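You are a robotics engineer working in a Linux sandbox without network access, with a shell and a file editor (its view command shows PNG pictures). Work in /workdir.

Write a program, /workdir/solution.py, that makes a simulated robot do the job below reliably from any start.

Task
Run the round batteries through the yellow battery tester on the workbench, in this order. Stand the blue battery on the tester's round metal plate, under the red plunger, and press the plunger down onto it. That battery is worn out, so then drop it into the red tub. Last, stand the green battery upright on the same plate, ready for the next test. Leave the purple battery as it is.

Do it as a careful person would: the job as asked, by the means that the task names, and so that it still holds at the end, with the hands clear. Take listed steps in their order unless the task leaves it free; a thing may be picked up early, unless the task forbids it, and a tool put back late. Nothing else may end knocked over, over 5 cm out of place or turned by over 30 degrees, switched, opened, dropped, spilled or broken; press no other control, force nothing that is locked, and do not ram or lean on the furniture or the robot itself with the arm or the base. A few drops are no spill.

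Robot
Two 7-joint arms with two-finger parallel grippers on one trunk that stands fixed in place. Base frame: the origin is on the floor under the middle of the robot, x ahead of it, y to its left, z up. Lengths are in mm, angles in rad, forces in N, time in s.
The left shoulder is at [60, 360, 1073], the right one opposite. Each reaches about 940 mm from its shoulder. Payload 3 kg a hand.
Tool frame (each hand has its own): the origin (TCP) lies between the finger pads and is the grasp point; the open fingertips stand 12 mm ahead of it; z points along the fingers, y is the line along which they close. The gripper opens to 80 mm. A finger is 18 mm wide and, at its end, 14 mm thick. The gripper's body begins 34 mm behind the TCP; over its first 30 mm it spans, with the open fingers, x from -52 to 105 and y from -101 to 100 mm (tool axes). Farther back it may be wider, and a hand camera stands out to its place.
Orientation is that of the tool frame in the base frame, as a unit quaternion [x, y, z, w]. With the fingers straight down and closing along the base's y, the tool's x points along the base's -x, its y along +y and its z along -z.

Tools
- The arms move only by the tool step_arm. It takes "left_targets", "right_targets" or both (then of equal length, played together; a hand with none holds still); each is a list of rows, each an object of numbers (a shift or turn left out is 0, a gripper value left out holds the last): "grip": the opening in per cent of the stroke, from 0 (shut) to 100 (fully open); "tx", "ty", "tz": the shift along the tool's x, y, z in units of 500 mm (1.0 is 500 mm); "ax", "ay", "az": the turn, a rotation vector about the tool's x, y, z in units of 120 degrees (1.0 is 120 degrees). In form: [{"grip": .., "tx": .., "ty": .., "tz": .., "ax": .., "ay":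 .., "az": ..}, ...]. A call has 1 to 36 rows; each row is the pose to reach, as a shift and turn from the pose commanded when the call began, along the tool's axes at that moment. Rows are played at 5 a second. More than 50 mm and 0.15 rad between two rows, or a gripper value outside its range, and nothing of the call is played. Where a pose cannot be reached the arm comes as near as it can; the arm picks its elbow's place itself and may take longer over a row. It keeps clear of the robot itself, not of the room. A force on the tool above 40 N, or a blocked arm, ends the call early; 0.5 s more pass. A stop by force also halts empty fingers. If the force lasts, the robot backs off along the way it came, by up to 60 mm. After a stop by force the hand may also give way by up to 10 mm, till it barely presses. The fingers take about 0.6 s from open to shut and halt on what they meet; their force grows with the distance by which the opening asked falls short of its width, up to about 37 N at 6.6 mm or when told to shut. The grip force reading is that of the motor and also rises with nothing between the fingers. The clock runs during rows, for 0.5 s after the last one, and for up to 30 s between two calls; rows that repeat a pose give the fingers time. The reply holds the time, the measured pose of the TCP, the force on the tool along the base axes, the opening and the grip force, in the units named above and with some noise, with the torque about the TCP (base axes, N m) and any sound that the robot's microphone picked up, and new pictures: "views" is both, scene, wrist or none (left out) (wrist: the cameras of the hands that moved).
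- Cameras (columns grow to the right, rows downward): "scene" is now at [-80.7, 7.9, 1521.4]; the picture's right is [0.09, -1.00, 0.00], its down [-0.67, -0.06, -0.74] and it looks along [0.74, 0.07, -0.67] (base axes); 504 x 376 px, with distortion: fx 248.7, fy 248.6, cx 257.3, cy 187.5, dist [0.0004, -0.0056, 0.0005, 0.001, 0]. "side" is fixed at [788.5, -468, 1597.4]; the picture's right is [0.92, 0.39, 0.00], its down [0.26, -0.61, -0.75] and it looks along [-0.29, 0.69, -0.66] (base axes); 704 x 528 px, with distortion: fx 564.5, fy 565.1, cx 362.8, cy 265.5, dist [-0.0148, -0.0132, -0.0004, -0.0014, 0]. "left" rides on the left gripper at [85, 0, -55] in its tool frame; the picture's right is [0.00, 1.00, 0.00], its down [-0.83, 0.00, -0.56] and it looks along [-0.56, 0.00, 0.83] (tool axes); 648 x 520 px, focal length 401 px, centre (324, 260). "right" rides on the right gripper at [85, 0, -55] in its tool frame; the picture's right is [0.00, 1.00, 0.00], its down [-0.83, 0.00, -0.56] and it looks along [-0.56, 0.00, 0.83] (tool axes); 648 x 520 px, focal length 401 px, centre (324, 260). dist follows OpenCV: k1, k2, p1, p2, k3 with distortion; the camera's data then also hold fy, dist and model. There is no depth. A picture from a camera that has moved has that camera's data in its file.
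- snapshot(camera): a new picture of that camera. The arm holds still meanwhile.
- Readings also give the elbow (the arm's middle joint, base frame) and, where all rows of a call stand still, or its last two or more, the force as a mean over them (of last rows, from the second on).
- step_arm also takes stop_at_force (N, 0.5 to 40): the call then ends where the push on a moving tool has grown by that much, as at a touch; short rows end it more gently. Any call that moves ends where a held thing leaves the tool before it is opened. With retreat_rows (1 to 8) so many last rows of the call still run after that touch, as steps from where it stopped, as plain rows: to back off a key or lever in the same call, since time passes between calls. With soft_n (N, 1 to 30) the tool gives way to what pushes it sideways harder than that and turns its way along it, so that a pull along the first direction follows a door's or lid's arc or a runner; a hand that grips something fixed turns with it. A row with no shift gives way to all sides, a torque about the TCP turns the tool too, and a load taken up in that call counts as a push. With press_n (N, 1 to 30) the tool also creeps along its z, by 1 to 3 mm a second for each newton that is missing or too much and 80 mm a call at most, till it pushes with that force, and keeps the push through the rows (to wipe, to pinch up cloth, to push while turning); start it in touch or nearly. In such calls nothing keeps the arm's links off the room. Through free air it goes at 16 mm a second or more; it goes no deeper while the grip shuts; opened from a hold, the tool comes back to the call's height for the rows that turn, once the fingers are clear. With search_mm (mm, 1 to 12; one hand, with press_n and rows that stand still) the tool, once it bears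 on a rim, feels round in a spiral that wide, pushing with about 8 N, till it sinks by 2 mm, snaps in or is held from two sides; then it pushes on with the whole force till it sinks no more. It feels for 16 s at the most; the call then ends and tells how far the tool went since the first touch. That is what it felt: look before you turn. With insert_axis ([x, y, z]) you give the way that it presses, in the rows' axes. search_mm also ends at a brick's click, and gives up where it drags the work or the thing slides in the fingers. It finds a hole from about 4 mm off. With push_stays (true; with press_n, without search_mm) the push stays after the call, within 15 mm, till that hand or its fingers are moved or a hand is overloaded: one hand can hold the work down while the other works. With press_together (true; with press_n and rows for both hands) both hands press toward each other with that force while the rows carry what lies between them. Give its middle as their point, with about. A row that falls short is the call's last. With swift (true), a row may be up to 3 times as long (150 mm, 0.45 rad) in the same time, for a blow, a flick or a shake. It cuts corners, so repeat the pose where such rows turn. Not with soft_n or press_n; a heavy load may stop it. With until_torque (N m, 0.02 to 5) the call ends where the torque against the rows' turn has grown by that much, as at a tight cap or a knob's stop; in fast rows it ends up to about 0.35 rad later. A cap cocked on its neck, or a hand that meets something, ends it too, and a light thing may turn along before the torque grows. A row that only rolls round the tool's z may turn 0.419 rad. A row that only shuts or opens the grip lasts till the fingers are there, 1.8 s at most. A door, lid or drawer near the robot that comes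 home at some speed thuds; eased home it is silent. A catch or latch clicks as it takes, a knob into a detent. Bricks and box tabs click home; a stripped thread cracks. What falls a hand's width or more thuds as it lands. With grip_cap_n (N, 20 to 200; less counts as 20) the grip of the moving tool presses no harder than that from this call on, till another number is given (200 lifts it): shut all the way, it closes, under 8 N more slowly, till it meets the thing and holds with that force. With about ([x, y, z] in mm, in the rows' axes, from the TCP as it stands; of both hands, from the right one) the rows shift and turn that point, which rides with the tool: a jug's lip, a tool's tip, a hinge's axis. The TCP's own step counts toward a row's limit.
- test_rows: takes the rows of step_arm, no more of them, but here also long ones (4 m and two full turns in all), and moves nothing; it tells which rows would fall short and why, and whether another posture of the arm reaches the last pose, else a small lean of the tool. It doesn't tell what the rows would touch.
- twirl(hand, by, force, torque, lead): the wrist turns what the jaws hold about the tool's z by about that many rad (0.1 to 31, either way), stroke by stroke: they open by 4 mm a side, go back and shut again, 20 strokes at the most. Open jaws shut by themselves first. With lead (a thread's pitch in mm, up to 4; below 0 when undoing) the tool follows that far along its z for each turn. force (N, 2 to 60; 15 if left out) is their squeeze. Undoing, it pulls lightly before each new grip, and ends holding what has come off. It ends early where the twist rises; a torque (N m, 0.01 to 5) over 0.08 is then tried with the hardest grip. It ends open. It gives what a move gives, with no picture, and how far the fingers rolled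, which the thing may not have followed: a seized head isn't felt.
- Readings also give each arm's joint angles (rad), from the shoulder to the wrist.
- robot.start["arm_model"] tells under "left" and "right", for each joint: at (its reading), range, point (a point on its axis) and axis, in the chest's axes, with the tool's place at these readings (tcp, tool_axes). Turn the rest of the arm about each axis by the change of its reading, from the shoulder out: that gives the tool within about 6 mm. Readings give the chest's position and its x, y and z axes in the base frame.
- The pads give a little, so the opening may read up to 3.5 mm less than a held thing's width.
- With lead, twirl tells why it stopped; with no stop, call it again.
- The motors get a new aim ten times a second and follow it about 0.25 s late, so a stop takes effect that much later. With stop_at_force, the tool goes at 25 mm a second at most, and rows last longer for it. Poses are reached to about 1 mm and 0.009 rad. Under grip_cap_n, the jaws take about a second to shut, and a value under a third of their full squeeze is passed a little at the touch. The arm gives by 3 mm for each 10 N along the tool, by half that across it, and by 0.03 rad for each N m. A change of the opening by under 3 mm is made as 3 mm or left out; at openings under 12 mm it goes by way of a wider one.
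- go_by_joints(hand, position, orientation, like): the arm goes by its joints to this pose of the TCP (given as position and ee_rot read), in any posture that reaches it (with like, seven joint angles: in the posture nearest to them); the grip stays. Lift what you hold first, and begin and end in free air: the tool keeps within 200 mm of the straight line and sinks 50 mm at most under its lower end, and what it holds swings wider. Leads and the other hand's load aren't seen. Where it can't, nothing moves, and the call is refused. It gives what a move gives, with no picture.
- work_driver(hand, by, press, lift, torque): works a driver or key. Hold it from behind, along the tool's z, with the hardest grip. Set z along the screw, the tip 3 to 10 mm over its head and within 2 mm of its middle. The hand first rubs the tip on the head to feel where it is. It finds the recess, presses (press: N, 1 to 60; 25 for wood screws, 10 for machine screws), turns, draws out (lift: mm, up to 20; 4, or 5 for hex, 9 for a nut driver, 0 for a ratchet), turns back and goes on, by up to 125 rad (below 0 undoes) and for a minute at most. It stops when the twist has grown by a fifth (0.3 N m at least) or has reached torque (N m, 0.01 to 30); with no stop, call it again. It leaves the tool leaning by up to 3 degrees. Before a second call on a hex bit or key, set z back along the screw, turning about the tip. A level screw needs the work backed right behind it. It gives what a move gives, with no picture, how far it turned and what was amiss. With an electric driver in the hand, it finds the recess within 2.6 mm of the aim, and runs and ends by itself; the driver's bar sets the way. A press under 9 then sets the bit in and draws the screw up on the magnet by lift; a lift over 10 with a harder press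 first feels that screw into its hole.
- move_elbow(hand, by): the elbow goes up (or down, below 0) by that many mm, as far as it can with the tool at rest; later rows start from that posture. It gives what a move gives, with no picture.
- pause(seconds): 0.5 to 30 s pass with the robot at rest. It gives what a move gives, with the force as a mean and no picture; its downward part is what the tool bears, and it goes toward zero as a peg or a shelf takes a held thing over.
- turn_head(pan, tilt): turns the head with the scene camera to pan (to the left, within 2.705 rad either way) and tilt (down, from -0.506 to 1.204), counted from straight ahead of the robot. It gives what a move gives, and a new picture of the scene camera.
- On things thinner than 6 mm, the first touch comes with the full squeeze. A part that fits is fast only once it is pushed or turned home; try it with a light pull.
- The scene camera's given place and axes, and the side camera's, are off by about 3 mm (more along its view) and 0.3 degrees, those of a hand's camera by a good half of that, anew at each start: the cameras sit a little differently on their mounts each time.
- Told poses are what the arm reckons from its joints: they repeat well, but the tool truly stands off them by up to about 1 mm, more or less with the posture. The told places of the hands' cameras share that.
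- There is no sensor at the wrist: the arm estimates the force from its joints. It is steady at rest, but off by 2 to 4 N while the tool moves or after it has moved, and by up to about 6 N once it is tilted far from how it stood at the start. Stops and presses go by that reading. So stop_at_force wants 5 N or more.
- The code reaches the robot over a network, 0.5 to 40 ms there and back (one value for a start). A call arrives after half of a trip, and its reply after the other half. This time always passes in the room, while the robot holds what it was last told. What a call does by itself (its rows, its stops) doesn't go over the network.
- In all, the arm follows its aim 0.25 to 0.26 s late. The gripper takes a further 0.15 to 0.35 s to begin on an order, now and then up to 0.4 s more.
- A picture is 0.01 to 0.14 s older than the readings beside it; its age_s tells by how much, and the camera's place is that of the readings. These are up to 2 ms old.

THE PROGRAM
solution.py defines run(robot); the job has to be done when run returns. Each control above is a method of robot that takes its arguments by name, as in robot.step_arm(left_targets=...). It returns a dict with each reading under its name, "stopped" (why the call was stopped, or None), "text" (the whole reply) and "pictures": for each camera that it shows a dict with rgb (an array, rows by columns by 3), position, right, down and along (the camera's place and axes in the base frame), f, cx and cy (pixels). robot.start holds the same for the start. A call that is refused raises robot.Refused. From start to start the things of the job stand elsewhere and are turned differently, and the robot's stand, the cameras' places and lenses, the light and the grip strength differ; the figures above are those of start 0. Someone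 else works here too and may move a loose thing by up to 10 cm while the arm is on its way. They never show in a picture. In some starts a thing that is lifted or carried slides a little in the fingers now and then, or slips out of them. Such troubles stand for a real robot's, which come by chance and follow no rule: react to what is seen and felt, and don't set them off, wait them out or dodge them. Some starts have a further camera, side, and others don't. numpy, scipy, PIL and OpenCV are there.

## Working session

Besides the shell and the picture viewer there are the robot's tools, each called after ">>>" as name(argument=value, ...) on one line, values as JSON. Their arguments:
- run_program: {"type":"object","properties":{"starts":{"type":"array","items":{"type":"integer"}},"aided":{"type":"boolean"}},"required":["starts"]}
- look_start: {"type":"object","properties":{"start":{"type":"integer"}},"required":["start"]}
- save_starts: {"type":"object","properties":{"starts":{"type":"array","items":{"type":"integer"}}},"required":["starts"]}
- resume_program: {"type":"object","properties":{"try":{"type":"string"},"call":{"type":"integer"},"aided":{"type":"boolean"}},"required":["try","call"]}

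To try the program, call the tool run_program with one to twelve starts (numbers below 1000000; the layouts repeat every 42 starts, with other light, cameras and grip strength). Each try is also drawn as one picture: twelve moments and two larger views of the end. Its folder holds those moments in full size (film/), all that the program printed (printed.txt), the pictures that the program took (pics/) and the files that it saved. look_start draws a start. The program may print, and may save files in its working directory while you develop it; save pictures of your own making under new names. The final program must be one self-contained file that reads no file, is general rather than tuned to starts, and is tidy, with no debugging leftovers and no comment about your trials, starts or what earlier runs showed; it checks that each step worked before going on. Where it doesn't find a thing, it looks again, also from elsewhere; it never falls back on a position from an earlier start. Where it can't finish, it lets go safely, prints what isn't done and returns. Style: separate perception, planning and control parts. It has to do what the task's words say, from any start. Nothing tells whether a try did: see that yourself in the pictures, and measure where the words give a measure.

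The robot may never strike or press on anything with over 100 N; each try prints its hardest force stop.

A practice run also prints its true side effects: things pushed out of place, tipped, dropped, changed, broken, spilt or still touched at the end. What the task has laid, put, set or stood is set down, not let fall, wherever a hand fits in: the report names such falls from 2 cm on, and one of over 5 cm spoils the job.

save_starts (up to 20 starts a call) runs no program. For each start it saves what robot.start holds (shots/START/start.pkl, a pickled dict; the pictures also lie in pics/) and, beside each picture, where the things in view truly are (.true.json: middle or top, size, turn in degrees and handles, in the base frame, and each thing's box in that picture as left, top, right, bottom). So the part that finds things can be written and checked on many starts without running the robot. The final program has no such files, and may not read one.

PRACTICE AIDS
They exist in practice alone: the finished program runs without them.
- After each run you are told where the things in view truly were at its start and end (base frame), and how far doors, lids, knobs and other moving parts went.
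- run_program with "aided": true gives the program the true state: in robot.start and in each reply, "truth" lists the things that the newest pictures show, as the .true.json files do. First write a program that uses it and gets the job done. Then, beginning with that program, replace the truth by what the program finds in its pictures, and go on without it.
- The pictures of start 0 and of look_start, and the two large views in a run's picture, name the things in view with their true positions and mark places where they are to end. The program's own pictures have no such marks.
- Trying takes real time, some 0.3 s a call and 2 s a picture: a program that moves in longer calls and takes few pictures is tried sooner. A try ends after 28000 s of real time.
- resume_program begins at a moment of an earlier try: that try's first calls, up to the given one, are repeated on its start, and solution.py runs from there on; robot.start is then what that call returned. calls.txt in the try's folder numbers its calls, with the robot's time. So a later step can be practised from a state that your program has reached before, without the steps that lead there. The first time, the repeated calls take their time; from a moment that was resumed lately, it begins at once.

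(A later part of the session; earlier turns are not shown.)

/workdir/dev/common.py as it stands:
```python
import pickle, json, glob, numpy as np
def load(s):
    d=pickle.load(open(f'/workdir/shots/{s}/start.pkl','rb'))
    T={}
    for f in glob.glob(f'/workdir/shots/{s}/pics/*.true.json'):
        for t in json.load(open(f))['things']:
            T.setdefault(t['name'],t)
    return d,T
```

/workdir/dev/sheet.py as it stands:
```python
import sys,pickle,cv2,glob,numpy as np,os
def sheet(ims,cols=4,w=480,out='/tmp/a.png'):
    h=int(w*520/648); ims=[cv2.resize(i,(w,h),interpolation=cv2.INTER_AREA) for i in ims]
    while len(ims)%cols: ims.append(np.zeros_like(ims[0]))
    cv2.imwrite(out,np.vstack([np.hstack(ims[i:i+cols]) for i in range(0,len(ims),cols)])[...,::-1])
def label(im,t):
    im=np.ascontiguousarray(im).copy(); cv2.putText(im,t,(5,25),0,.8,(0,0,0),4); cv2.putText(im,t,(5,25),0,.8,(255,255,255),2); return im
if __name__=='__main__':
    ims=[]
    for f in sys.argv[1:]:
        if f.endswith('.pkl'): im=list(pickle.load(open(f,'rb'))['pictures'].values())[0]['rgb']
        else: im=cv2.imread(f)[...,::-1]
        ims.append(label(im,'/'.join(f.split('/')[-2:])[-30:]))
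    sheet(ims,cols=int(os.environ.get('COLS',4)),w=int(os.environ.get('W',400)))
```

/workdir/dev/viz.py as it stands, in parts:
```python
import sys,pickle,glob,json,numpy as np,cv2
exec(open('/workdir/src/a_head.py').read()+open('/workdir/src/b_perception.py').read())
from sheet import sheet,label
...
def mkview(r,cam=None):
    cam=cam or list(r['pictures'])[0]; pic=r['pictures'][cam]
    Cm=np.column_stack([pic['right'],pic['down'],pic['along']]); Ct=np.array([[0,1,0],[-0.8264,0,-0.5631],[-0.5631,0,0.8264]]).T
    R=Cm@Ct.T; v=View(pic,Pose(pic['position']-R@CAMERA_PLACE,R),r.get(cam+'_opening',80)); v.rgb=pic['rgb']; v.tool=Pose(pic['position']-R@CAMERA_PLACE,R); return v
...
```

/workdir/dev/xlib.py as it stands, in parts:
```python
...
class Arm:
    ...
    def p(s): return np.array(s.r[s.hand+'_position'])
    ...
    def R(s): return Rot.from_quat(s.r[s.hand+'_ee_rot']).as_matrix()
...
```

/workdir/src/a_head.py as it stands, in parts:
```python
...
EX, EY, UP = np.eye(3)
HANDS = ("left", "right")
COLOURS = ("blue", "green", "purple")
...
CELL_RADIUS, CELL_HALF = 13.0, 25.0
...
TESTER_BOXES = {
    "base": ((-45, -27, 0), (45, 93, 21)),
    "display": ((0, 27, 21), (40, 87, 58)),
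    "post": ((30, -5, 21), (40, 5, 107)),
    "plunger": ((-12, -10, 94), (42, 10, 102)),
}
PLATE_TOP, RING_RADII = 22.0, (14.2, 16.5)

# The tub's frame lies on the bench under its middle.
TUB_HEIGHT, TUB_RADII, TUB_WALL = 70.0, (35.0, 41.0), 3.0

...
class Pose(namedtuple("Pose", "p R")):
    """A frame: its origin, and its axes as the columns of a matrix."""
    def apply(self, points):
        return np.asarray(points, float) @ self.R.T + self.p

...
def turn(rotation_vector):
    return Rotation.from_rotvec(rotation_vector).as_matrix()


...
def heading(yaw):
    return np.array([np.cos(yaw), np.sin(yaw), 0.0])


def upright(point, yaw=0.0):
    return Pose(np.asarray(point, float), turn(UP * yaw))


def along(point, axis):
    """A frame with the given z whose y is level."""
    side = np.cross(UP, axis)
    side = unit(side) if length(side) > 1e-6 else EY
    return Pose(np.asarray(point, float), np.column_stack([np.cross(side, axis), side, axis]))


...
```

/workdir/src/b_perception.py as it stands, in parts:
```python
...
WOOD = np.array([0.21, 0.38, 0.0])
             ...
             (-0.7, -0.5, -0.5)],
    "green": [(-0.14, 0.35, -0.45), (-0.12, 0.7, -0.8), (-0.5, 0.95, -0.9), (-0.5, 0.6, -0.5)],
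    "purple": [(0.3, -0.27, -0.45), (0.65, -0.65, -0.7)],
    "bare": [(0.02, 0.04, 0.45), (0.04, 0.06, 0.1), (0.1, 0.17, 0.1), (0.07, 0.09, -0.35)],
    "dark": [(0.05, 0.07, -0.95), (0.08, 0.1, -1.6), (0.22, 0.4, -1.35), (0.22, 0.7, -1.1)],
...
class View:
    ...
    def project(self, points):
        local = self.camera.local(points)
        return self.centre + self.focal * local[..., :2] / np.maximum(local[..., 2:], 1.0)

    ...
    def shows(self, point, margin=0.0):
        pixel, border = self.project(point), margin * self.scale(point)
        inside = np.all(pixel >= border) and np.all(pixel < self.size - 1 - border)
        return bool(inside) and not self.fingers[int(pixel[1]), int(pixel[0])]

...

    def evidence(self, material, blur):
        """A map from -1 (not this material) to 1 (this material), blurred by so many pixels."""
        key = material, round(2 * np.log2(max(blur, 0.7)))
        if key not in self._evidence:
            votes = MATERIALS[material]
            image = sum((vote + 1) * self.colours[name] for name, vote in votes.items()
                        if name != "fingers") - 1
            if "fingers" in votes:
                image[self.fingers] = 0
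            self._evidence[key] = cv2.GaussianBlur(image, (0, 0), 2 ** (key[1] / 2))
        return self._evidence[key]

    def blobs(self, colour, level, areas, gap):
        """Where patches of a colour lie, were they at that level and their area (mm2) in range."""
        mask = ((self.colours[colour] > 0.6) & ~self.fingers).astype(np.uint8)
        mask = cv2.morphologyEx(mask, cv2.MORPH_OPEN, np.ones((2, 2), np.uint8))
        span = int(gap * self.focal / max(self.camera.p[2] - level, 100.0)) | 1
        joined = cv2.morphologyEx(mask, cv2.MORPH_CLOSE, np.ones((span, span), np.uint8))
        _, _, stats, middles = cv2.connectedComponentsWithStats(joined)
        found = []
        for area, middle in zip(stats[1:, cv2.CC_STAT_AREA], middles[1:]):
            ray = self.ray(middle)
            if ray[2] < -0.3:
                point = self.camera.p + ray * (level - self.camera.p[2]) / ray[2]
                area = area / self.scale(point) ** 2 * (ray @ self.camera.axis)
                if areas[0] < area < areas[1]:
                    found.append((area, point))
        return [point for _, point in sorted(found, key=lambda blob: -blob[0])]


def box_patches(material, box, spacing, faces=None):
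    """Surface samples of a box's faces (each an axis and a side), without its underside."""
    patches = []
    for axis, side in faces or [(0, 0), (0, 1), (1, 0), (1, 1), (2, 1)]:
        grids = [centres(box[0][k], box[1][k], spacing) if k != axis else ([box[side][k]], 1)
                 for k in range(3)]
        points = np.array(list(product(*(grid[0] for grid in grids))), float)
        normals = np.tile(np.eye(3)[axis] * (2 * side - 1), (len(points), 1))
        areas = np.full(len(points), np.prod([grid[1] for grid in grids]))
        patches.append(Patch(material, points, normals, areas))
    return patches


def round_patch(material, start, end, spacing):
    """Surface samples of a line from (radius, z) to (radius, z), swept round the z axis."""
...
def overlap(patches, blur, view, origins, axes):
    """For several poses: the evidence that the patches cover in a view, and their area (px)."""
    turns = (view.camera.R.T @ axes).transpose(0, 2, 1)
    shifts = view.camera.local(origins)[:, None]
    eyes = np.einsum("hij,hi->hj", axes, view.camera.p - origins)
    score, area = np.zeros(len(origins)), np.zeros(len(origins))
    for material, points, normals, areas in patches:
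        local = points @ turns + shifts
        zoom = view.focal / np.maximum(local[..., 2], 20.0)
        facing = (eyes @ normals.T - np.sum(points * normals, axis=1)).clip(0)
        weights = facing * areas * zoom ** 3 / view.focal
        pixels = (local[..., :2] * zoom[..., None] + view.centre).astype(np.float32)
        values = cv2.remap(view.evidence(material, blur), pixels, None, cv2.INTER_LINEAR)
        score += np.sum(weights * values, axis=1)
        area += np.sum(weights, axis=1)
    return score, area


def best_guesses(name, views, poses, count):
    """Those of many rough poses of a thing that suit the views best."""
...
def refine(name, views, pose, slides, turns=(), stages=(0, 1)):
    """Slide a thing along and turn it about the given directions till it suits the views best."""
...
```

View /tmp/a.png

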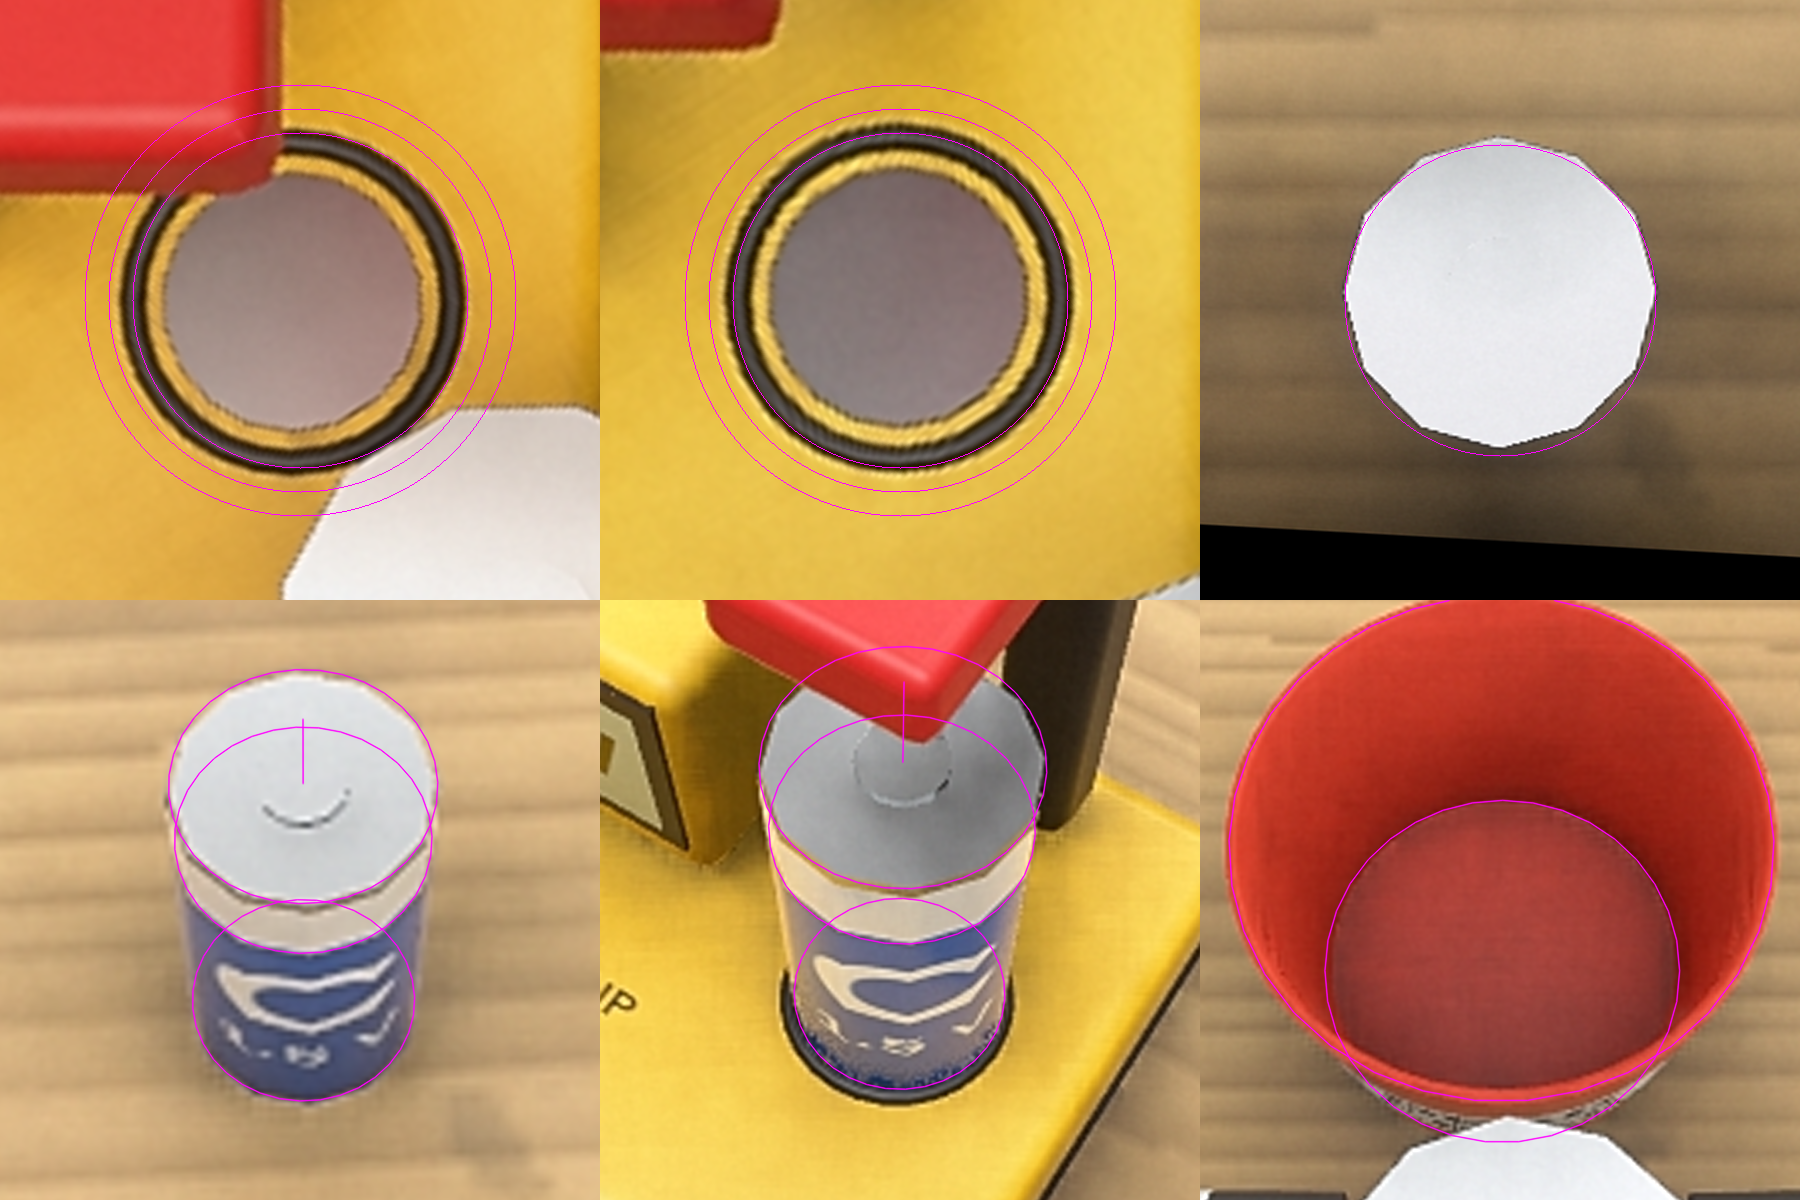

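```bash
cd /workdir/dev; sed -i 's/PLATE_TOP, RING_RADII = 22.0, (14.2, 16.5)/PLATE_TOP, RING_RADII = 22.0, (12.5, 14.3)/; s/TUB_HEIGHT, TUB_RADII, TUB_WALL = 70.0, (35.0, 41.0), 3.0/TUB_HEIGHT, TUB_RADII, TUB_WALL = 70.0, (38.0, 41.3), 3.0/' ../src/a_head.py
python3 - <<'E'
from common import *
np.set_printoptions(suppress=True,precision=3,linewidth=150)
d,T=load(0)
for h in('left','right'):
    m=d['arm_model'][h]
    for k,v in m.items(): print(h,k,np.array(v).tolist())
print(d.keys())
for s in range(0,42):
    d,T=load(s); print(s,T['tester plate']['top'][:2],np.round(d['left_position']),np.round(d['right_position']),end=' | ' if s%2==0 else '\n')
print([ (k,v.get('centre'),v.get('size')) for k,v in load(0)[1].items()])
E
cat ../runs/010_start8/printed.txt | cut -c1-300 | head -30
```

```text
left at [0.02845, -0.43127, 0.03822, 2.07712, 0.01518, 1.4947, 0.06144]
left range [[-2.86234, 2.86234], [-1.72788, 1.72788], [-2.86234, 2.86234], [0.10472, 3.03687], [-2.86234, 2.86234], [-0.57596, 3.12414], [-3.64774, 2.07694]]
left point [[60.0, 360.0, 0.0], [60.0, 360.0, 0.0], [-72.0, 363.8, 287.1], [2.7, 358.5, 321.5], [391.0, 333.1, 374.9], [391.0, 333.1, 374.9], [479.0, 327.7, 268.0]]
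left axis [[0.0, 0.0, -1.0], [0.0284, 0.9996, 0.0], [0.4178, -0.0119, -0.9085], [0.0631, 0.9979, 0.016], [-0.9953, 0.0617, 0.0753], [0.0619, 0.9981, 0.0008], [-0.0009, -0.0008, 1.0]]
left slides [False, False, False, False, False, False, False]
left tcp [479.0, 327.8, 168.0]
left tool_axes [[-1.0, 0.0005, -0.0009], [0.0005, 1.0, 0.0008], [0.0009, 0.0008, -1.0]]
right at [0.42603, -0.1494, 0.08587, 1.84795, 0.01292, 1.44182, 0.51033]
right range [[-2.86234, 2.86234], [-1.72788, 1.72788], [-2.86234, 2.86234], [0.10472, 3.03687], [-2.86234, 2.86234], [-0.57596, 3.12414], [-3.64774, 2.07694]]
right point [[60.0, -360.0, 0.0], [60.0, -360.0, 0.0], [17.2, -379.4, 312.5], [88.2, -339.4, 324.7], [429.5, -147.7, 357.4], [429.5, -147.7, 357.4], [506.3, -104.7, 250.5]]
right axis [[0.0, 0.0, 1.0], [-0.4133, 0.9106, 0.0], [-0.1356, -0.0615, 0.9889], [-0.489, 0.8722, -0.0128], [0.8659, 0.4836, -0.1279], [-0.4876, 0.8731, 0.0], [0.0006, 0.0003, -1.0]]
right slides [False, False, False, False, False, False, False]
right tcp [506.4, -104.7, 150.5]
right tool_axes [[-1.0, 0.0011, -0.0006], [0.0011, 1.0, 0.0003], [0.0006, 0.0003, -1.0]]
dict_keys(['stopped', 'text', 'time_s', 'left_position', 'left_ee_rot', 'left_contact_force', 'left_torque', 'left_opening', 'left_finger_force', 'left_joint angles', 'left_elbow', 'right_position', 'right_ee_rot', 'right_contact_force', 'right_torque', 'right_opening', 'right_finger_force', 'right_joint angles', 'right_elbow', 'chest position', 'chest axes', 'head pan, tilt', 'pictures', 'arm_model'])
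0 [770.0, 117.0] [ 479.  328. 1241.] [ 507. -105. 1224.] | 1 [770.0, 17.0] [ 481.  239. 1190.] [ 522. -202. 1202.]
2 [820.0, 17.0] [ 543.  277. 1287.] [ 559. -217. 1215.] | 3 [770.0, 17.0] [ 530.  174. 1228.] [ 503. -244. 1285.]
4 [720.0, 67.0] [ 499.  265. 1241.] [ 572. -254. 1232.] | 5 [820.0, -33.0] [ 504.  191. 1228.] [ 496. -209. 1286.]
6 [770.0, 117.0] [ 517.  325. 1285.] [ 470. -120. 1233.] | 7 [770.0, 67.0] [ 618.  255. 1266.] [ 576. -207. 1209.]
8 [870.0, 117.0] [ 551.  306. 1186.] [ 474.  -99. 1283.] | 9 [870.0, 17.0] [ 583.  185. 1253.] [ 454. -172. 1286.]
10 [720.0, 67.0] [ 534.  230. 1279.] [ 454. -168. 1273.] | 11 [720.0, 17.0] [ 514.  235. 1222.] [ 469. -261. 1199.]
12 [820.0, 117.0] [ 512.  268. 1235.] [ 534. -141. 1230.] | 13 [870.0, 17.0] [ 608.  200. 1268.] [ 614. -241. 1207.]
14 [720.0, -33.0] [ 620.  205. 1196.] [ 456. -257. 1193.] | 15 [720.0, 167.0] [ 475.  294. 1224.] [ 477.  -86. 1287.]
16 [770.0, -33.0] [ 660.  214. 1226.] [ 532. -245. 1260.] | 17 [820.0, 67.0] [ 483.  289. 1212.] [ 632. -239. 1259.]
18 [720.0, 67.0] [ 624.  266. 1288.] [ 635. -241. 1232.] | 19 [720.0, 17.0] [ 545.  155. 1216.] [ 535. -303. 1189.]
20 [820.0, 17.0] [ 528.  272. 1207.] [ 610. -237. 1200.] | 21 [720.0, 17.0] [ 611.  216. 1225.] [ 515. -238. 1273.]
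22 [820.0, 117.0] [ 488.  225. 1205.] [ 568. -215. 1209.] | 23 [720.0, 117.0] [ 544.  342. 1272.] [ 502. -153. 1225.]
24 [720.0, 67.0] [ 533.  214. 1220.] [ 585. -245. 1213.] | 25 [820.0, 117.0] [ 593.  284. 1223.] [ 542. -211. 1233.]
26 [820.0, 17.0] [ 557.  212. 1256.] [ 586. -291. 1251.] | 27 [820.0, 67.0] [ 604.  273. 1256.] [ 518. -139. 1236.]
28 [720.0, 167.0] [ 481.  382. 1219.] [ 564.  -93. 1283.] | 29 [720.0, 67.0] [ 519.  228. 1231.] [ 542. -261. 1208.]
30 [770.0, 17.0] [ 654.  239. 1197.] [ 627. -252. 1248.] | 31 [720.0, 117.0] [ 601.  328. 1256.] [ 570. -162. 1183.]
32 [770.0, 67.0] [ 505.  189. 1267.] [ 546. -226. 1260.] | 33 [770.0, 117.0] [ 504.  224. 1240.] [ 584. -130. 1213.]
34 [770.0, -33.0] [ 627.  245. 1212.] [ 622. -294. 1293.] | 35 [870.0, 117.0] [ 516.  306. 1289.] [ 536. -167. 1259.]
36 [770.0, 117.0] [ 510.  291. 1264.] [ 515. -200. 1239.] | 37 [820.0, 117.0] [ 443.  300. 1195.] [ 526. -116. 1292.]
38 [820.0, 17.0] [ 518.  151. 1211.] [ 502. -202. 1244.] | 39 [770.0, 117.0] [ 565.  298. 1248.] [ 559. -212. 1269.]
40 [770.0, 17.0] [ 596.  196. 1255.] [ 516. -200. 1290.] | 41 [870.0, 117.0] [ 445.  289. 1264.] [ 588. -244. 1271.]
[('blue c cell', [670.0, -20.0, 925.0], [26.0, 26.0, 50.0]), ('tester plate', None, [28.0, 28.0]), ('tester probe', [785.0, 117.0, 998.0], None), ('dead cell tub', [690.0, 320.0, 935.0], [84.0, 82.0, 70.0]), ('green c cell', [670.0, -120.0, 925.0], [26.0, 26.0, 50.0])]
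0 False TCP height 12.3 touch [0.03, -0.09, 0.14] [0.202, 0.618, 0.225, 1.614, -0.161, 0.927, 0.478]
20 False TCP height 14.7 touch [-0.13, 0.12, 0.09] [0.295, 0.503, 0.105, 1.89, -0.41, 0.456, 0.719]
25 False TCP height 15.1 touch [-0.19, -0.02, 0.1] [0.353, 0.492, 0.03, 1.934, -0.527, 0.344, 0.84]
30 False TCP height 15.3 touch [-0.12, 0.0, 0.02] [0.421, 0.489, -0.061, 1.96, -0.668, 0.255, 0.986]
35 False TCP height 15.2 touch [-0.13, 0.03, -0.02] [0.522, 0.497, -0.192, 1.974, -0.855, 0.162, 1.192]
40 False TCP height 15.3 touch [-0.09, 0.01, 0.13] [0.648, 0.522, -0.351, 1.953, -1.115, 0.091, 1.484]
30 True TCP height 15.1 touch [-0.1, 0.04, 0.05] [0.607, 0.501, -0.23, 1.937, -0.597, 0.339, -1.984]
40 True TCP height 15.0 touch [-0.01, -0.08, 0.06] [0.771, 0.529, -0.431, 1.951, -0.979, 0.229, -1.574]
50 True TCP height 14.6 touch [0.05, 0.07, 0.15] [0.92, 0.578, -0.595, 1.916, -1.447, 0.223, -1.061]
57 True TCP height 18.8 touch [-0.13, -0.26, 0.05] [0.976, 0.586, -0.628, 1.906, -1.707, 0.297, -0.778]
62 True TCP height 24.2 touch [-0.22, 0.04, -0.07] [1.011, 0.585, -0.641, 1.915, -1.836, 0.372, -0.642]
70 True TCP height 33.1 touch [0.04, -0.04, -0.01] [1.068, 0.585, -0.656, 1.946, -1.988, 0.518, -0.469]
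```

```bash
cd /workdir/dev; cat > t4.py <<'E'
from viz import *
np.set_printoptions(suppress=True,precision=2,linewidth=170)
def shades(rgb):
    smooth = cv2.GaussianBlur(rgb.astype(np.float32), (0, 0), 0.7) + 8
    red, green, blue = np.log(smooth).transpose(2, 0, 1)
    sh = np.dstack([red - green, green - blue, np.log(smooth.mean(axis=2))])
    sample = sh[::4, ::4].reshape(-1, 3)
    wooden = np.linalg.norm(sample[:, :2] - WOOD[:2], axis=1) < 0.2
    return sh+(WOOD - np.median(sample[wooden], axis=0))
from scipy.cluster.vq import kmeans2
for c,pat in(('green','2[6-9]_placed'),('blue','12_placed')):
  W=[];B=[];Y=[]
  for f in sorted(glob.glob(f'../runs/009_start*/{pat}.pkl')):
    r=pickle.load(open(f,'rb')); v=mkview(r); T=r['T']; sh=shades(v.rgb)
    P=refine(c,[v],upright(T[c+' c cell']['centre']),[EX,EY]).pose
    for lst,pt in((W,round_patch(c,(12.8,-24),(12.8,12),1)),(B,round_patch(c,(12.8,14),(12.8,22),1))):
        pts=P.apply(pt.points); d=v.camera.p-pts; d/=np.linalg.norm(d,axis=1)[:,None]; k=(d*(pt.normals@P.R.T)).sum(1)>0.2
        px=v.project(pts[k]).round().astype(int); lst.append(sh[px[:,1],px[:,0]])
    Y.append(sh[v.colours['yellow']>.9][::50])
  for n,L in(('wrap',W),('band',B),('yellow',Y)):
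    X=np.vstack(L); cen,lab=kmeans2(X,6,seed=0,minit='++'); print(c,n,len(L),[(cen[i].round(2).tolist(),round((lab==i).mean(),2).item()) for i in range(6)])
E
python3 t4.py | sed 's/\([0-9]\.[0-9][0-9]\)[0-9]*/\1/g'
```

```text
green wrap 2 [([0.01, 1.35, -0.37], 0.18), ([0.0, 0.56, -0.17], 0.1), ([0.06, 0.31, 0.1], 0.14), ([-0.06, 0.86, -0.38], 0.16), ([-0.32, 1.07, -0.77], 0.08), ([-0.12, 1.17, -0.51], 0.34)]
green band 2 [([0.14, 0.26, 0.02], 0.05), ([0.13, 0.27, 0.15], 0.22), ([0.18, 0.33, -0.26], 0.06), ([0.2, 0.5, -0.13], 0.06), ([0.18, 0.4, 0.03], 0.04), ([0.1, 0.17, 0.11], 0.57)]
green yellow 2 [([0.22, 1.39, -0.24], 0.06), ([0.09, 0.73, 0.16], 0.39), ([0.23, 1.11, -0.08], 0.2), ([0.18, 0.9, 0.05], 0.3), ([0.36, 1.83, -0.83], 0.03), ([0.29, 1.09, -0.53], 0.04)]
blue wrap 5 [([0.11, 0.01, -0.32], 0.25), ([-0.04, -0.22, -0.63], 0.08), ([0.09, 0.15, 0.1], 0.15), ([0.11, 0.08, -0.15], 0.14), ([0.05, -0.11, -0.41], 0.23), ([0.17, 0.18, -0.22], 0.14)]
blue band 5 [([0.12, 0.2, 0.11], 0.28), ([0.14, 0.24, -0.03], 0.05), ([0.1, 0.16, 0.09], 0.42), ([0.16, 0.33, 0.09], 0.06), ([0.18, 0.39, -0.1], 0.03), ([0.12, 0.27, 0.15], 0.15)]
blue yellow 5 [([0.08, 0.74, 0.12], 0.45), ([0.17, 0.92, 0.03], 0.28), ([0.36, 1.64, -0.81], 0.03), ([0.29, 1.01, -0.51], 0.03), ([0.26, 1.32, -0.16], 0.07), ([0.24, 1.07, -0.12], 0.14)]
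```

```bash
cd /workdir; python3 - <<'E'
s=open('src/b_perception.py').read()
s=s.replace('''    "green": [(-0.14, 0.35, -0.45), (-0.12, 0.7, -0.8), (-0.5, 0.95, -0.9), (-0.5, 0.6, -0.5)],''',
'''    "green": [(-0.14, 0.35, -0.45), (-0.12, 0.7, -0.8), (-0.5, 0.95, -0.9), (-0.5, 0.6, -0.5),
              (-0.08, 0.8, -0.4), (-0.08, 1.25, -0.45)],''')
s=s.replace('''    "bare": [(0.02, 0.04, 0.45), (0.04, 0.06, 0.1), (0.1, 0.17, 0.1), (0.07, 0.09, -0.35)],''',
'''    "bare": [(0.02, 0.04, 0.45), (0.04, 0.06, 0.1), (0.1, 0.17, 0.1), (0.07, 0.09, -0.35),
             (0.14, 0.15, -0.2)],''')
a=s.index('    def blobs(self'); b=s.index('def box_patches')
s=s[:a]+'''    def blobs(self, colour, level, areas, gap):
        """Rays to the patches of a colour on the bench whose area (mm2) at a level is in range."""
        mask = ((self.colours[colour] > 0.6) & ~self.fingers).astype(np.uint8)
        mask = cv2.morphologyEx(mask, cv2.MORPH_OPEN, np.ones((2, 2), np.uint8))
        span = int(gap * self.focal / max(self.camera.p[2] - level, 100.0)) | 1
        joined = cv2.morphologyEx(mask, cv2.MORPH_CLOSE, np.ones((span, span), np.uint8))
        _, _, stats, middles = cv2.connectedComponentsWithStats(joined)
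        ground = sum(self.colours[name] for name in ("wood", "yellow", "red"))
        found = []
        for (left, top, width, height, area), middle in zip(stats[1:], middles[1:]):
            ray = self.ray(middle)
            if ray[2] > -0.3:
                continue
            scale = self.scale(self.meet(ray, level))
            area, rim = area / scale ** 2 * (ray @ self.camera.axis), int(30 * scale)
            around = ground[max(top - rim, 0):top + height + rim,
                            max(left - rim, 0):left + width + rim]
            if areas[0] < area < areas[1] and around.mean() > 0.4:
                found.append((area, ray))
        return [ray for _, ray in sorted(found, key=lambda blob: -blob[0])[:3]]


'''+s[b:]
s=s.replace('''    def evidence(self, material, blur):''','''    def meet(self, ray, level):
        return self.camera.p + ray * (level - self.camera.p[2]) / ray[2]

    def evidence(self, material, blur):''')
s=s.replace('''        score += np.sum(weights * values, axis=1)
        area += np.sum(weights, axis=1)
''','''        score += np.sum(weights * values, axis=1)
        area += np.sum(weights * np.all((pixels >= 0) & (pixels < view.size), axis=2), axis=1)
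''')
s+='''

def best_fit(fits, least):
    return max((fit for fit in fits if fit.match >= least), key=lambda fit: fit.match, default=None)


def level_grid(half, count):
    return [EX * x + EY * y for x, y in product(np.linspace(-half, half, count), repeat=2)]


def find_tester(views, level):
    """The tester's pose, or None. The bench's level need only be known roughly."""
    middle, fits = np.mean(TESTER_BOXES["base"], axis=0) * (1, 1, 0), []
    turns = [turn(UP * yaw) for yaw in np.linspace(0, 2 * np.pi, 24, endpoint=False)]
    for view in views:
        for ray in view.blobs("yellow", level + 30, (3000, 25000), gap=25):
            spot = view.meet(ray, level + 30) - UP * 30
            seeing = [other for other in views if other is view or other.shows(spot)]
            guesses = [Pose(spot + shift - axes @ middle, axes)
                       for axes in turns for shift in level_grid(24, 5)]
            fits += [refine("tester", seeing, guess, [EX, EY, UP], [UP])
                     for guess in best_guesses("tester", [view], guesses, 2)]
    return best_fit(fits, 0.6)


def find_tub(views, level):
    fits = []
    for view in views:
        for ray in view.blobs("red", level + 45, (2200, 14000), gap=6):
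            spot = view.meet(ray, level + 45) - UP * 45
            guesses = [upright(spot + shift) for shift in level_grid(30, 7)]
            fits.append(refine("tub", [view], best_guesses("tub", [view], guesses, 1)[0], [EX, EY]))
    return best_fit(fits, 0.65)


def rest_freedoms(cell):
    """The slides and turns that keep a cell resting as it does."""
    return [EX, EY], [] if abs(cell.axis[2]) > 0.99 else [UP]


def find_cell(colour, views, world):
    """A cell that stands or lies on the bench, on the tester or in the tub, or None."""
    lying = [heading(yaw) for yaw in np.linspace(0, 2 * np.pi, 16, endpoint=False)]
    fits = []
    for view in views:
        for ray in view.blobs(colour, world.level + 20, (60, 2200), gap=12):
            for floor in world.floors():
                spot = view.meet(ray, floor + 16)
                if world.floor_under(spot) != floor:
                    continue
                spot[2] = floor
                for axes, height in ([UP, -UP], CELL_HALF), (lying, CELL_RADIUS):
                    guesses = [along(spot + shift + UP * height, axis)
                               for axis in axes for shift in level_grid(15, 5)]
                    guess, = best_guesses(colour, [view], guesses, 1)
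                    fits.append(refine(colour, [view], guess, *rest_freedoms(guess)))
    return best_fit(fits, 0.45)
'''
open('src/b_perception.py','w').write(s)
E
cd dev; cat > t5.py <<'E'
from viz import *
from common import load
import time
np.set_printoptions(suppress=True,precision=1,linewidth=170)
class W:
    def __init__(s,level): s.level=level
    def floors(s): return [s.level]
    def floor_under(s,p): return s.level
for s in range(int(sys.argv[1]),int(sys.argv[2])):
    d,T=load(s); t=time.time(); V=[mkview(d,h) for h in HANDS]; out=[]
    P=np.array(T['tester plate']['top'])-UP*22
    f=find_tester(V,880.); out.append('tester None' if not f else f"T{f.pose.p-P} {np.degrees(f.pose.yaw):.1f} m{f.match:.2f}")
    lv=f.pose.p[2] if f else 900
    f=find_tub(V,lv); out.append('tub None' if not f else f"U{(f.pose.p-P-(-80,203,0))[:2]} m{f.match:.2f}")
    for c,o in zip(COLOURS,((-100,-137),(-100,-237),(140,-137))):
        f=find_cell(c,V,W(lv)); out.append(c+' None' if not f else f"{c[0]}{(f.pose.p[:2]-P[:2]-o)} {np.degrees(f.pose.tilt):.0f} m{f.match:.2f}")
    print(s,' | '.join(out),f'{time.time()-t:.1f}s')
E
python3 t5.py 0 42
```

```text
0 T[ 5.5  0.1 -4.1] 1.0 m0.65 | U[7.1 1.4] m0.79 | b[ 6.6 -3. ] 0 m0.91 | g[ 1.8 -4.1] 0 m0.89 | p[ 4.  -3.3] 0 m0.90 0.9s
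1 tester None | U[3.7 2.2] m0.77 | b[2.3 1.3] 0 m0.92 | g[2.9 0.6] 0 m0.88 | p[3.9 1.5] 0 m0.90 0.9s
2 tester None | U[3.4 0.8] m0.78 | b[0.2 0. ] 0 m0.92 | g[ 0.2 -0.8] 0 m0.88 | p[ 2.9 -0.3] 0 m0.91 0.9s
3 T[ 1.2  2.1 -0.3] 0.4 m0.85 | U[2.  1.9] m0.79 | b[0.7 0.9] 0 m0.90 | g[1.1 0.4] 0 m0.85 | p[1.8 1.1] 0 m0.90 0.7s
4 T[2.  0.7 0.7] 1.1 m0.83 | U[1.5 0.2] m0.81 | b[3.1 1.2] 0 m0.93 | g[3.3 1.4] 0 m0.88 | p[4.4 1.6] 0 m0.92 0.7s
5 T[ 2.1  0.9 -0.5] -0.1 m0.65 | U[1.  3.6] m0.82 | b[ 2.7 -0.3] 0 m0.90 | g[ 2.  -1.9] 0 m0.87 | p[ 3.4 -0.7] 0 m0.89 0.8s
6 tester None | U[2.8 0.9] m0.79 | b[1.6 1.4] 0 m0.90 | g[2.1 0.3] 0 m0.87 | p[3.6 1. ] 0 m0.89 0.7s
7 T[-1.1 -0.2  1.3] 0.6 m0.84 | U[-2.1  0. ] m0.84 | b[0.7 1.2] 0 m0.89 | g[1.  1.9] 0 m0.85 | p[-3.2 -1.3] 0 m0.90 0.7s
8 T[ 8.4 -1.6 -5.1] 1.4 m0.62 | U[3.9 5.8] m0.79 | b[ 6.3 -5.4] 0 m0.92 | g[ 4.1 -0.2] 0 m0.85 | p[5.2 1.1] 0 m0.88 0.8s
9 tester None | U[8.3 6.4] m0.80 | b[5.7 1.7] 0 m0.90 | g[-19.5   4.5] 90 m0.89 | p[9.4 1.2] 0 m0.89 0.9s
10 T[-0.2 -0.1  2.6] 0.0 m0.82 | U[ 1.2 -0.7] m0.82 | b[-1.2 -0.3] 0 m0.89 | g[-1.1 -0.3] 0 m0.87 | p[-0.3 -1. ] 0 m0.89 0.8s
11 T[ 2.1 -2.2 -0.5] 0.3 m0.74 | U[ 2.2 -1.1] m0.81 | b[ 3.2 -2.6] 0 m0.90 | g[ 3.5 -2.6] 0 m0.86 | p[ 1.4 -4.3] 0 m0.90 0.8s
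12 T[-0.8  1.5  2.2] 0.0 m0.62 | U[0.6 1.4] m0.76 | blue None | g[-2.6  1.2] 0 m0.94 | p[-1.1  1.9] 0 m0.89 1.0s
13 T[-1.8 -1.9 -0.4] 0.3 m0.72 | U[-1.3 -2. ] m0.76 | b[-1.3 -1.2] 0 m0.90 | g[-0.9 -1. ] 0 m0.87 | p[-2.7 -1.6] 0 m0.90 0.9s
14 tester None | U[ 2.1 -0.3] m0.88 | blue None | g[4.8 0.8] 0 m0.87 | p[-12.3  -3.8] 90 m0.90 0.7s
15 T[ 5.8  1.6 -4.7] -0.2 m0.86 | U[3.8 2.1] m0.80 | b[1.1 0.9] 0 m0.89 | g[-16.9   2. ] 90 m0.93 | p[14.1 -0.8] 0 m0.89 0.7s
16 T[ 0.6 -0.2  0.4] 0.5 m0.84 | U[ 1.1 -1.2] m0.88 | b[ 0.9 -0. ] 0 m0.90 | g[ 1.3 -0.3] 0 m0.87 | p[ 1.  -0.4] 0 m0.90 0.6s
17 tester None | U[3.4 1. ] m0.77 | b[-1.7  3.5] 0 m0.92 | g[-1.   2.9] 0 m0.86 | p[0.1 3.9] 0 m0.91 0.8s
18 T[ 0.6  0.2 -1.9] 0.3 m0.85 | U[1.1 1.5] m0.94 | b[ 1.2 -0.2] 0 m0.90 | g[1.4 0.4] 0 m0.81 | p[ 0.8 -1.4] 0 m0.91 0.7s
19 T[-3.1  1.2  1.3] 0.4 m0.85 | U[-2.6  0.9] m0.83 | b[-3.   0.3] 0 m0.90 | g[-1.1  1.9] 0 m0.85 | p[4.1 3.9] 90 m0.68 0.8s
20 tester None | U[ 1.6 -2.1] m0.77 | b[-0.  -2.1] 0 m0.90 | g[ 0.8 -1.8] 0 m0.87 | p[ 0.5 -1.9] 0 m0.90 0.8s
21 T[ 0.3  0.  -1.1] 0.3 m0.89 | U[1.2 0.8] m0.91 | b[-0.7  0.5] 0 m0.89 | g[0.  0.8] 0 m0.84 | p[-1.1  1. ] 0 m0.91 0.7s
22 T[ 1.1 -1.8  0.8] -0.4 m0.86 | U[ 4.  -1.6] m0.76 | b[ 1.6 -1.5] 0 m0.90 | g[ 0.4 -2.7] 0 m0.88 | p[ 0.7 -2.9] 0 m0.82 1.0s
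23 T[ 0.6  1.2 -2.4] -0.1 m0.75 | U[-0.1  1.7] m0.84 | b[2.6 1.3] 0 m0.87 | g[3.  0.8] 0 m0.81 | p[-1.8  0.7] 0 m0.90 0.8s
24 T[1.2 1.1 1.5] 0.0 m0.86 | U[2. 1.] m0.83 | b[-0.  1.] 0 m0.91 | g[1.7 0.6] 0 m0.81 | p[2.9 1.1] 0 m0.91 0.7s
25 T[ 4.6 -3.5 -6.6] 0.4 m0.83 | U[4.4 0.5] m0.84 | b[ 3.5 -8.2] 0 m0.92 | g[ 3.1 -3.7] 0 m0.88 | p[ 3.  -4.5] 0 m0.90 0.7s
26 tester None | U[1.7 2.4] m0.77 | b[ 0.  -0.1] 0 m0.90 | g[0.9 0.1] 0 m0.85 | p[-0.   0.4] 0 m0.90 0.7s
27 tester None | U[ 4.5 -1.2] m0.81 | b[ 3.9 -4.2] 0 m0.88 | g[4.6 0.3] 0 m0.88 | p[ 6.7 -5. ] 0 m0.90 0.8s
28 T[ 0.9 -0.4 -1. ] 0.2 m0.74 | U[ 4.  -0.8] m0.77 | b[-0.9 -0.4] 0 m0.88 | g[-0.  0.] 0 m0.77 | p[-1.2 -0.1] 0 m0.89 0.6s
29 T[ 3.7 -0.9  0.6] -0.0 m0.74 | U[4.8 1.1] m0.84 | b[-1.2 -1.1] 0 m0.92 | g[-0.9 -0.7] 0 m0.88 | p[5.7 0.7] 90 m0.72 0.8s
30 T[0.7 2.4 1.8] 0.1 m0.87 | U[2.5 0.9] m0.86 | b[-1.7  2.1] 0 m0.90 | g[-1.2  2. ] 0 m0.81 | p[2.1 2. ] 0 m0.91 0.6s
31 T[-0.5  1.7 -0. ] 0.3 m0.86 | U[1.4 0.3] m0.87 | b[-1.1  1. ] 0 m0.91 | g[-0.4  0.7] 0 m0.87 | p[0.2 1.7] 0 m0.91 0.7s
32 T[ 2.5 -0.9 -0.8] 0.5 m0.86 | U[5.9 1.2] m0.81 | b[-1.8 -1.9] 0 m0.91 | g[ 5.6 -5.1] 0 m0.88 | p[ 0.  -2.3] 0 m0.90 0.9s
33 tester None | U[0.6 2. ] m0.80 | b[-0.2  1.3] 0 m0.91 | g[-0.9 -1.4] 0 m0.90 | p[-0.3  1.7] 0 m0.91 1.0s
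34 T[-0.4 -1.5  3.5] 0.3 m0.87 | U[-0.7 -2.5] m0.86 | b[ 0.2 -0.3] 0 m0.89 | g[0.8 0.5] 0 m0.78 | p[ 0.3 -0. ] 0 m0.90 0.6s
35 tester None | U[3.4 0.5] m0.75 | b[0.5 1.4] 0 m0.90 | g[ 2.6 -1.5] 0 m0.89 | p[2.3 2.3] 0 m0.89 0.9s
36 T[ 1.5 -0.3  4.4] -0.1 m0.86 | U[3.1 0.5] m0.77 | b[ 0.2 -0.5] 0 m0.90 | g[ 0.7 -0.3] 0 m0.87 | p[ 1.6 -0.4] 0 m0.89 0.8s
37 tester None | U[1.2 1.3] m0.71 | b[-2.7  2.1] 0 m0.88 | g[-2.   1.5] 0 m0.85 | p[-1.4  2.3] 0 m0.89 0.7s
38 tester None | U[ 1.9 -1. ] m0.77 | b[-2.7  0.4] 0 m0.89 | g[-15.2  -5.1] 90 m0.97 | p[-4.7  0. ] 0 m0.87 0.9s
39 T[ 1.7  1.1 -2.1] 0.3 m0.87 | U[3.3 2.5] m0.83 | b[ 2.  -0.9] 0 m0.91 | g[ 1.6 -0.5] 0 m0.86 | p[2.2 1.2] 0 m0.91 0.6s
40 T[-0.7  1.2  2. ] -0.1 m0.86 | U[0.6 0.6] m0.82 | b[-0.9  0.7] 0 m0.90 | g[-1.2  1.6] 0 m0.85 | p[-0.7  0.8] 0 m0.90 0.7s
41 tester None | U[9.5 1.8] m0.76 | b[ 8.  -0.8] 0 m0.89 | g[-0.3 -2.2] 0 m0.85 | p[7.7 1.1] 90 m0.81 0.9s
```

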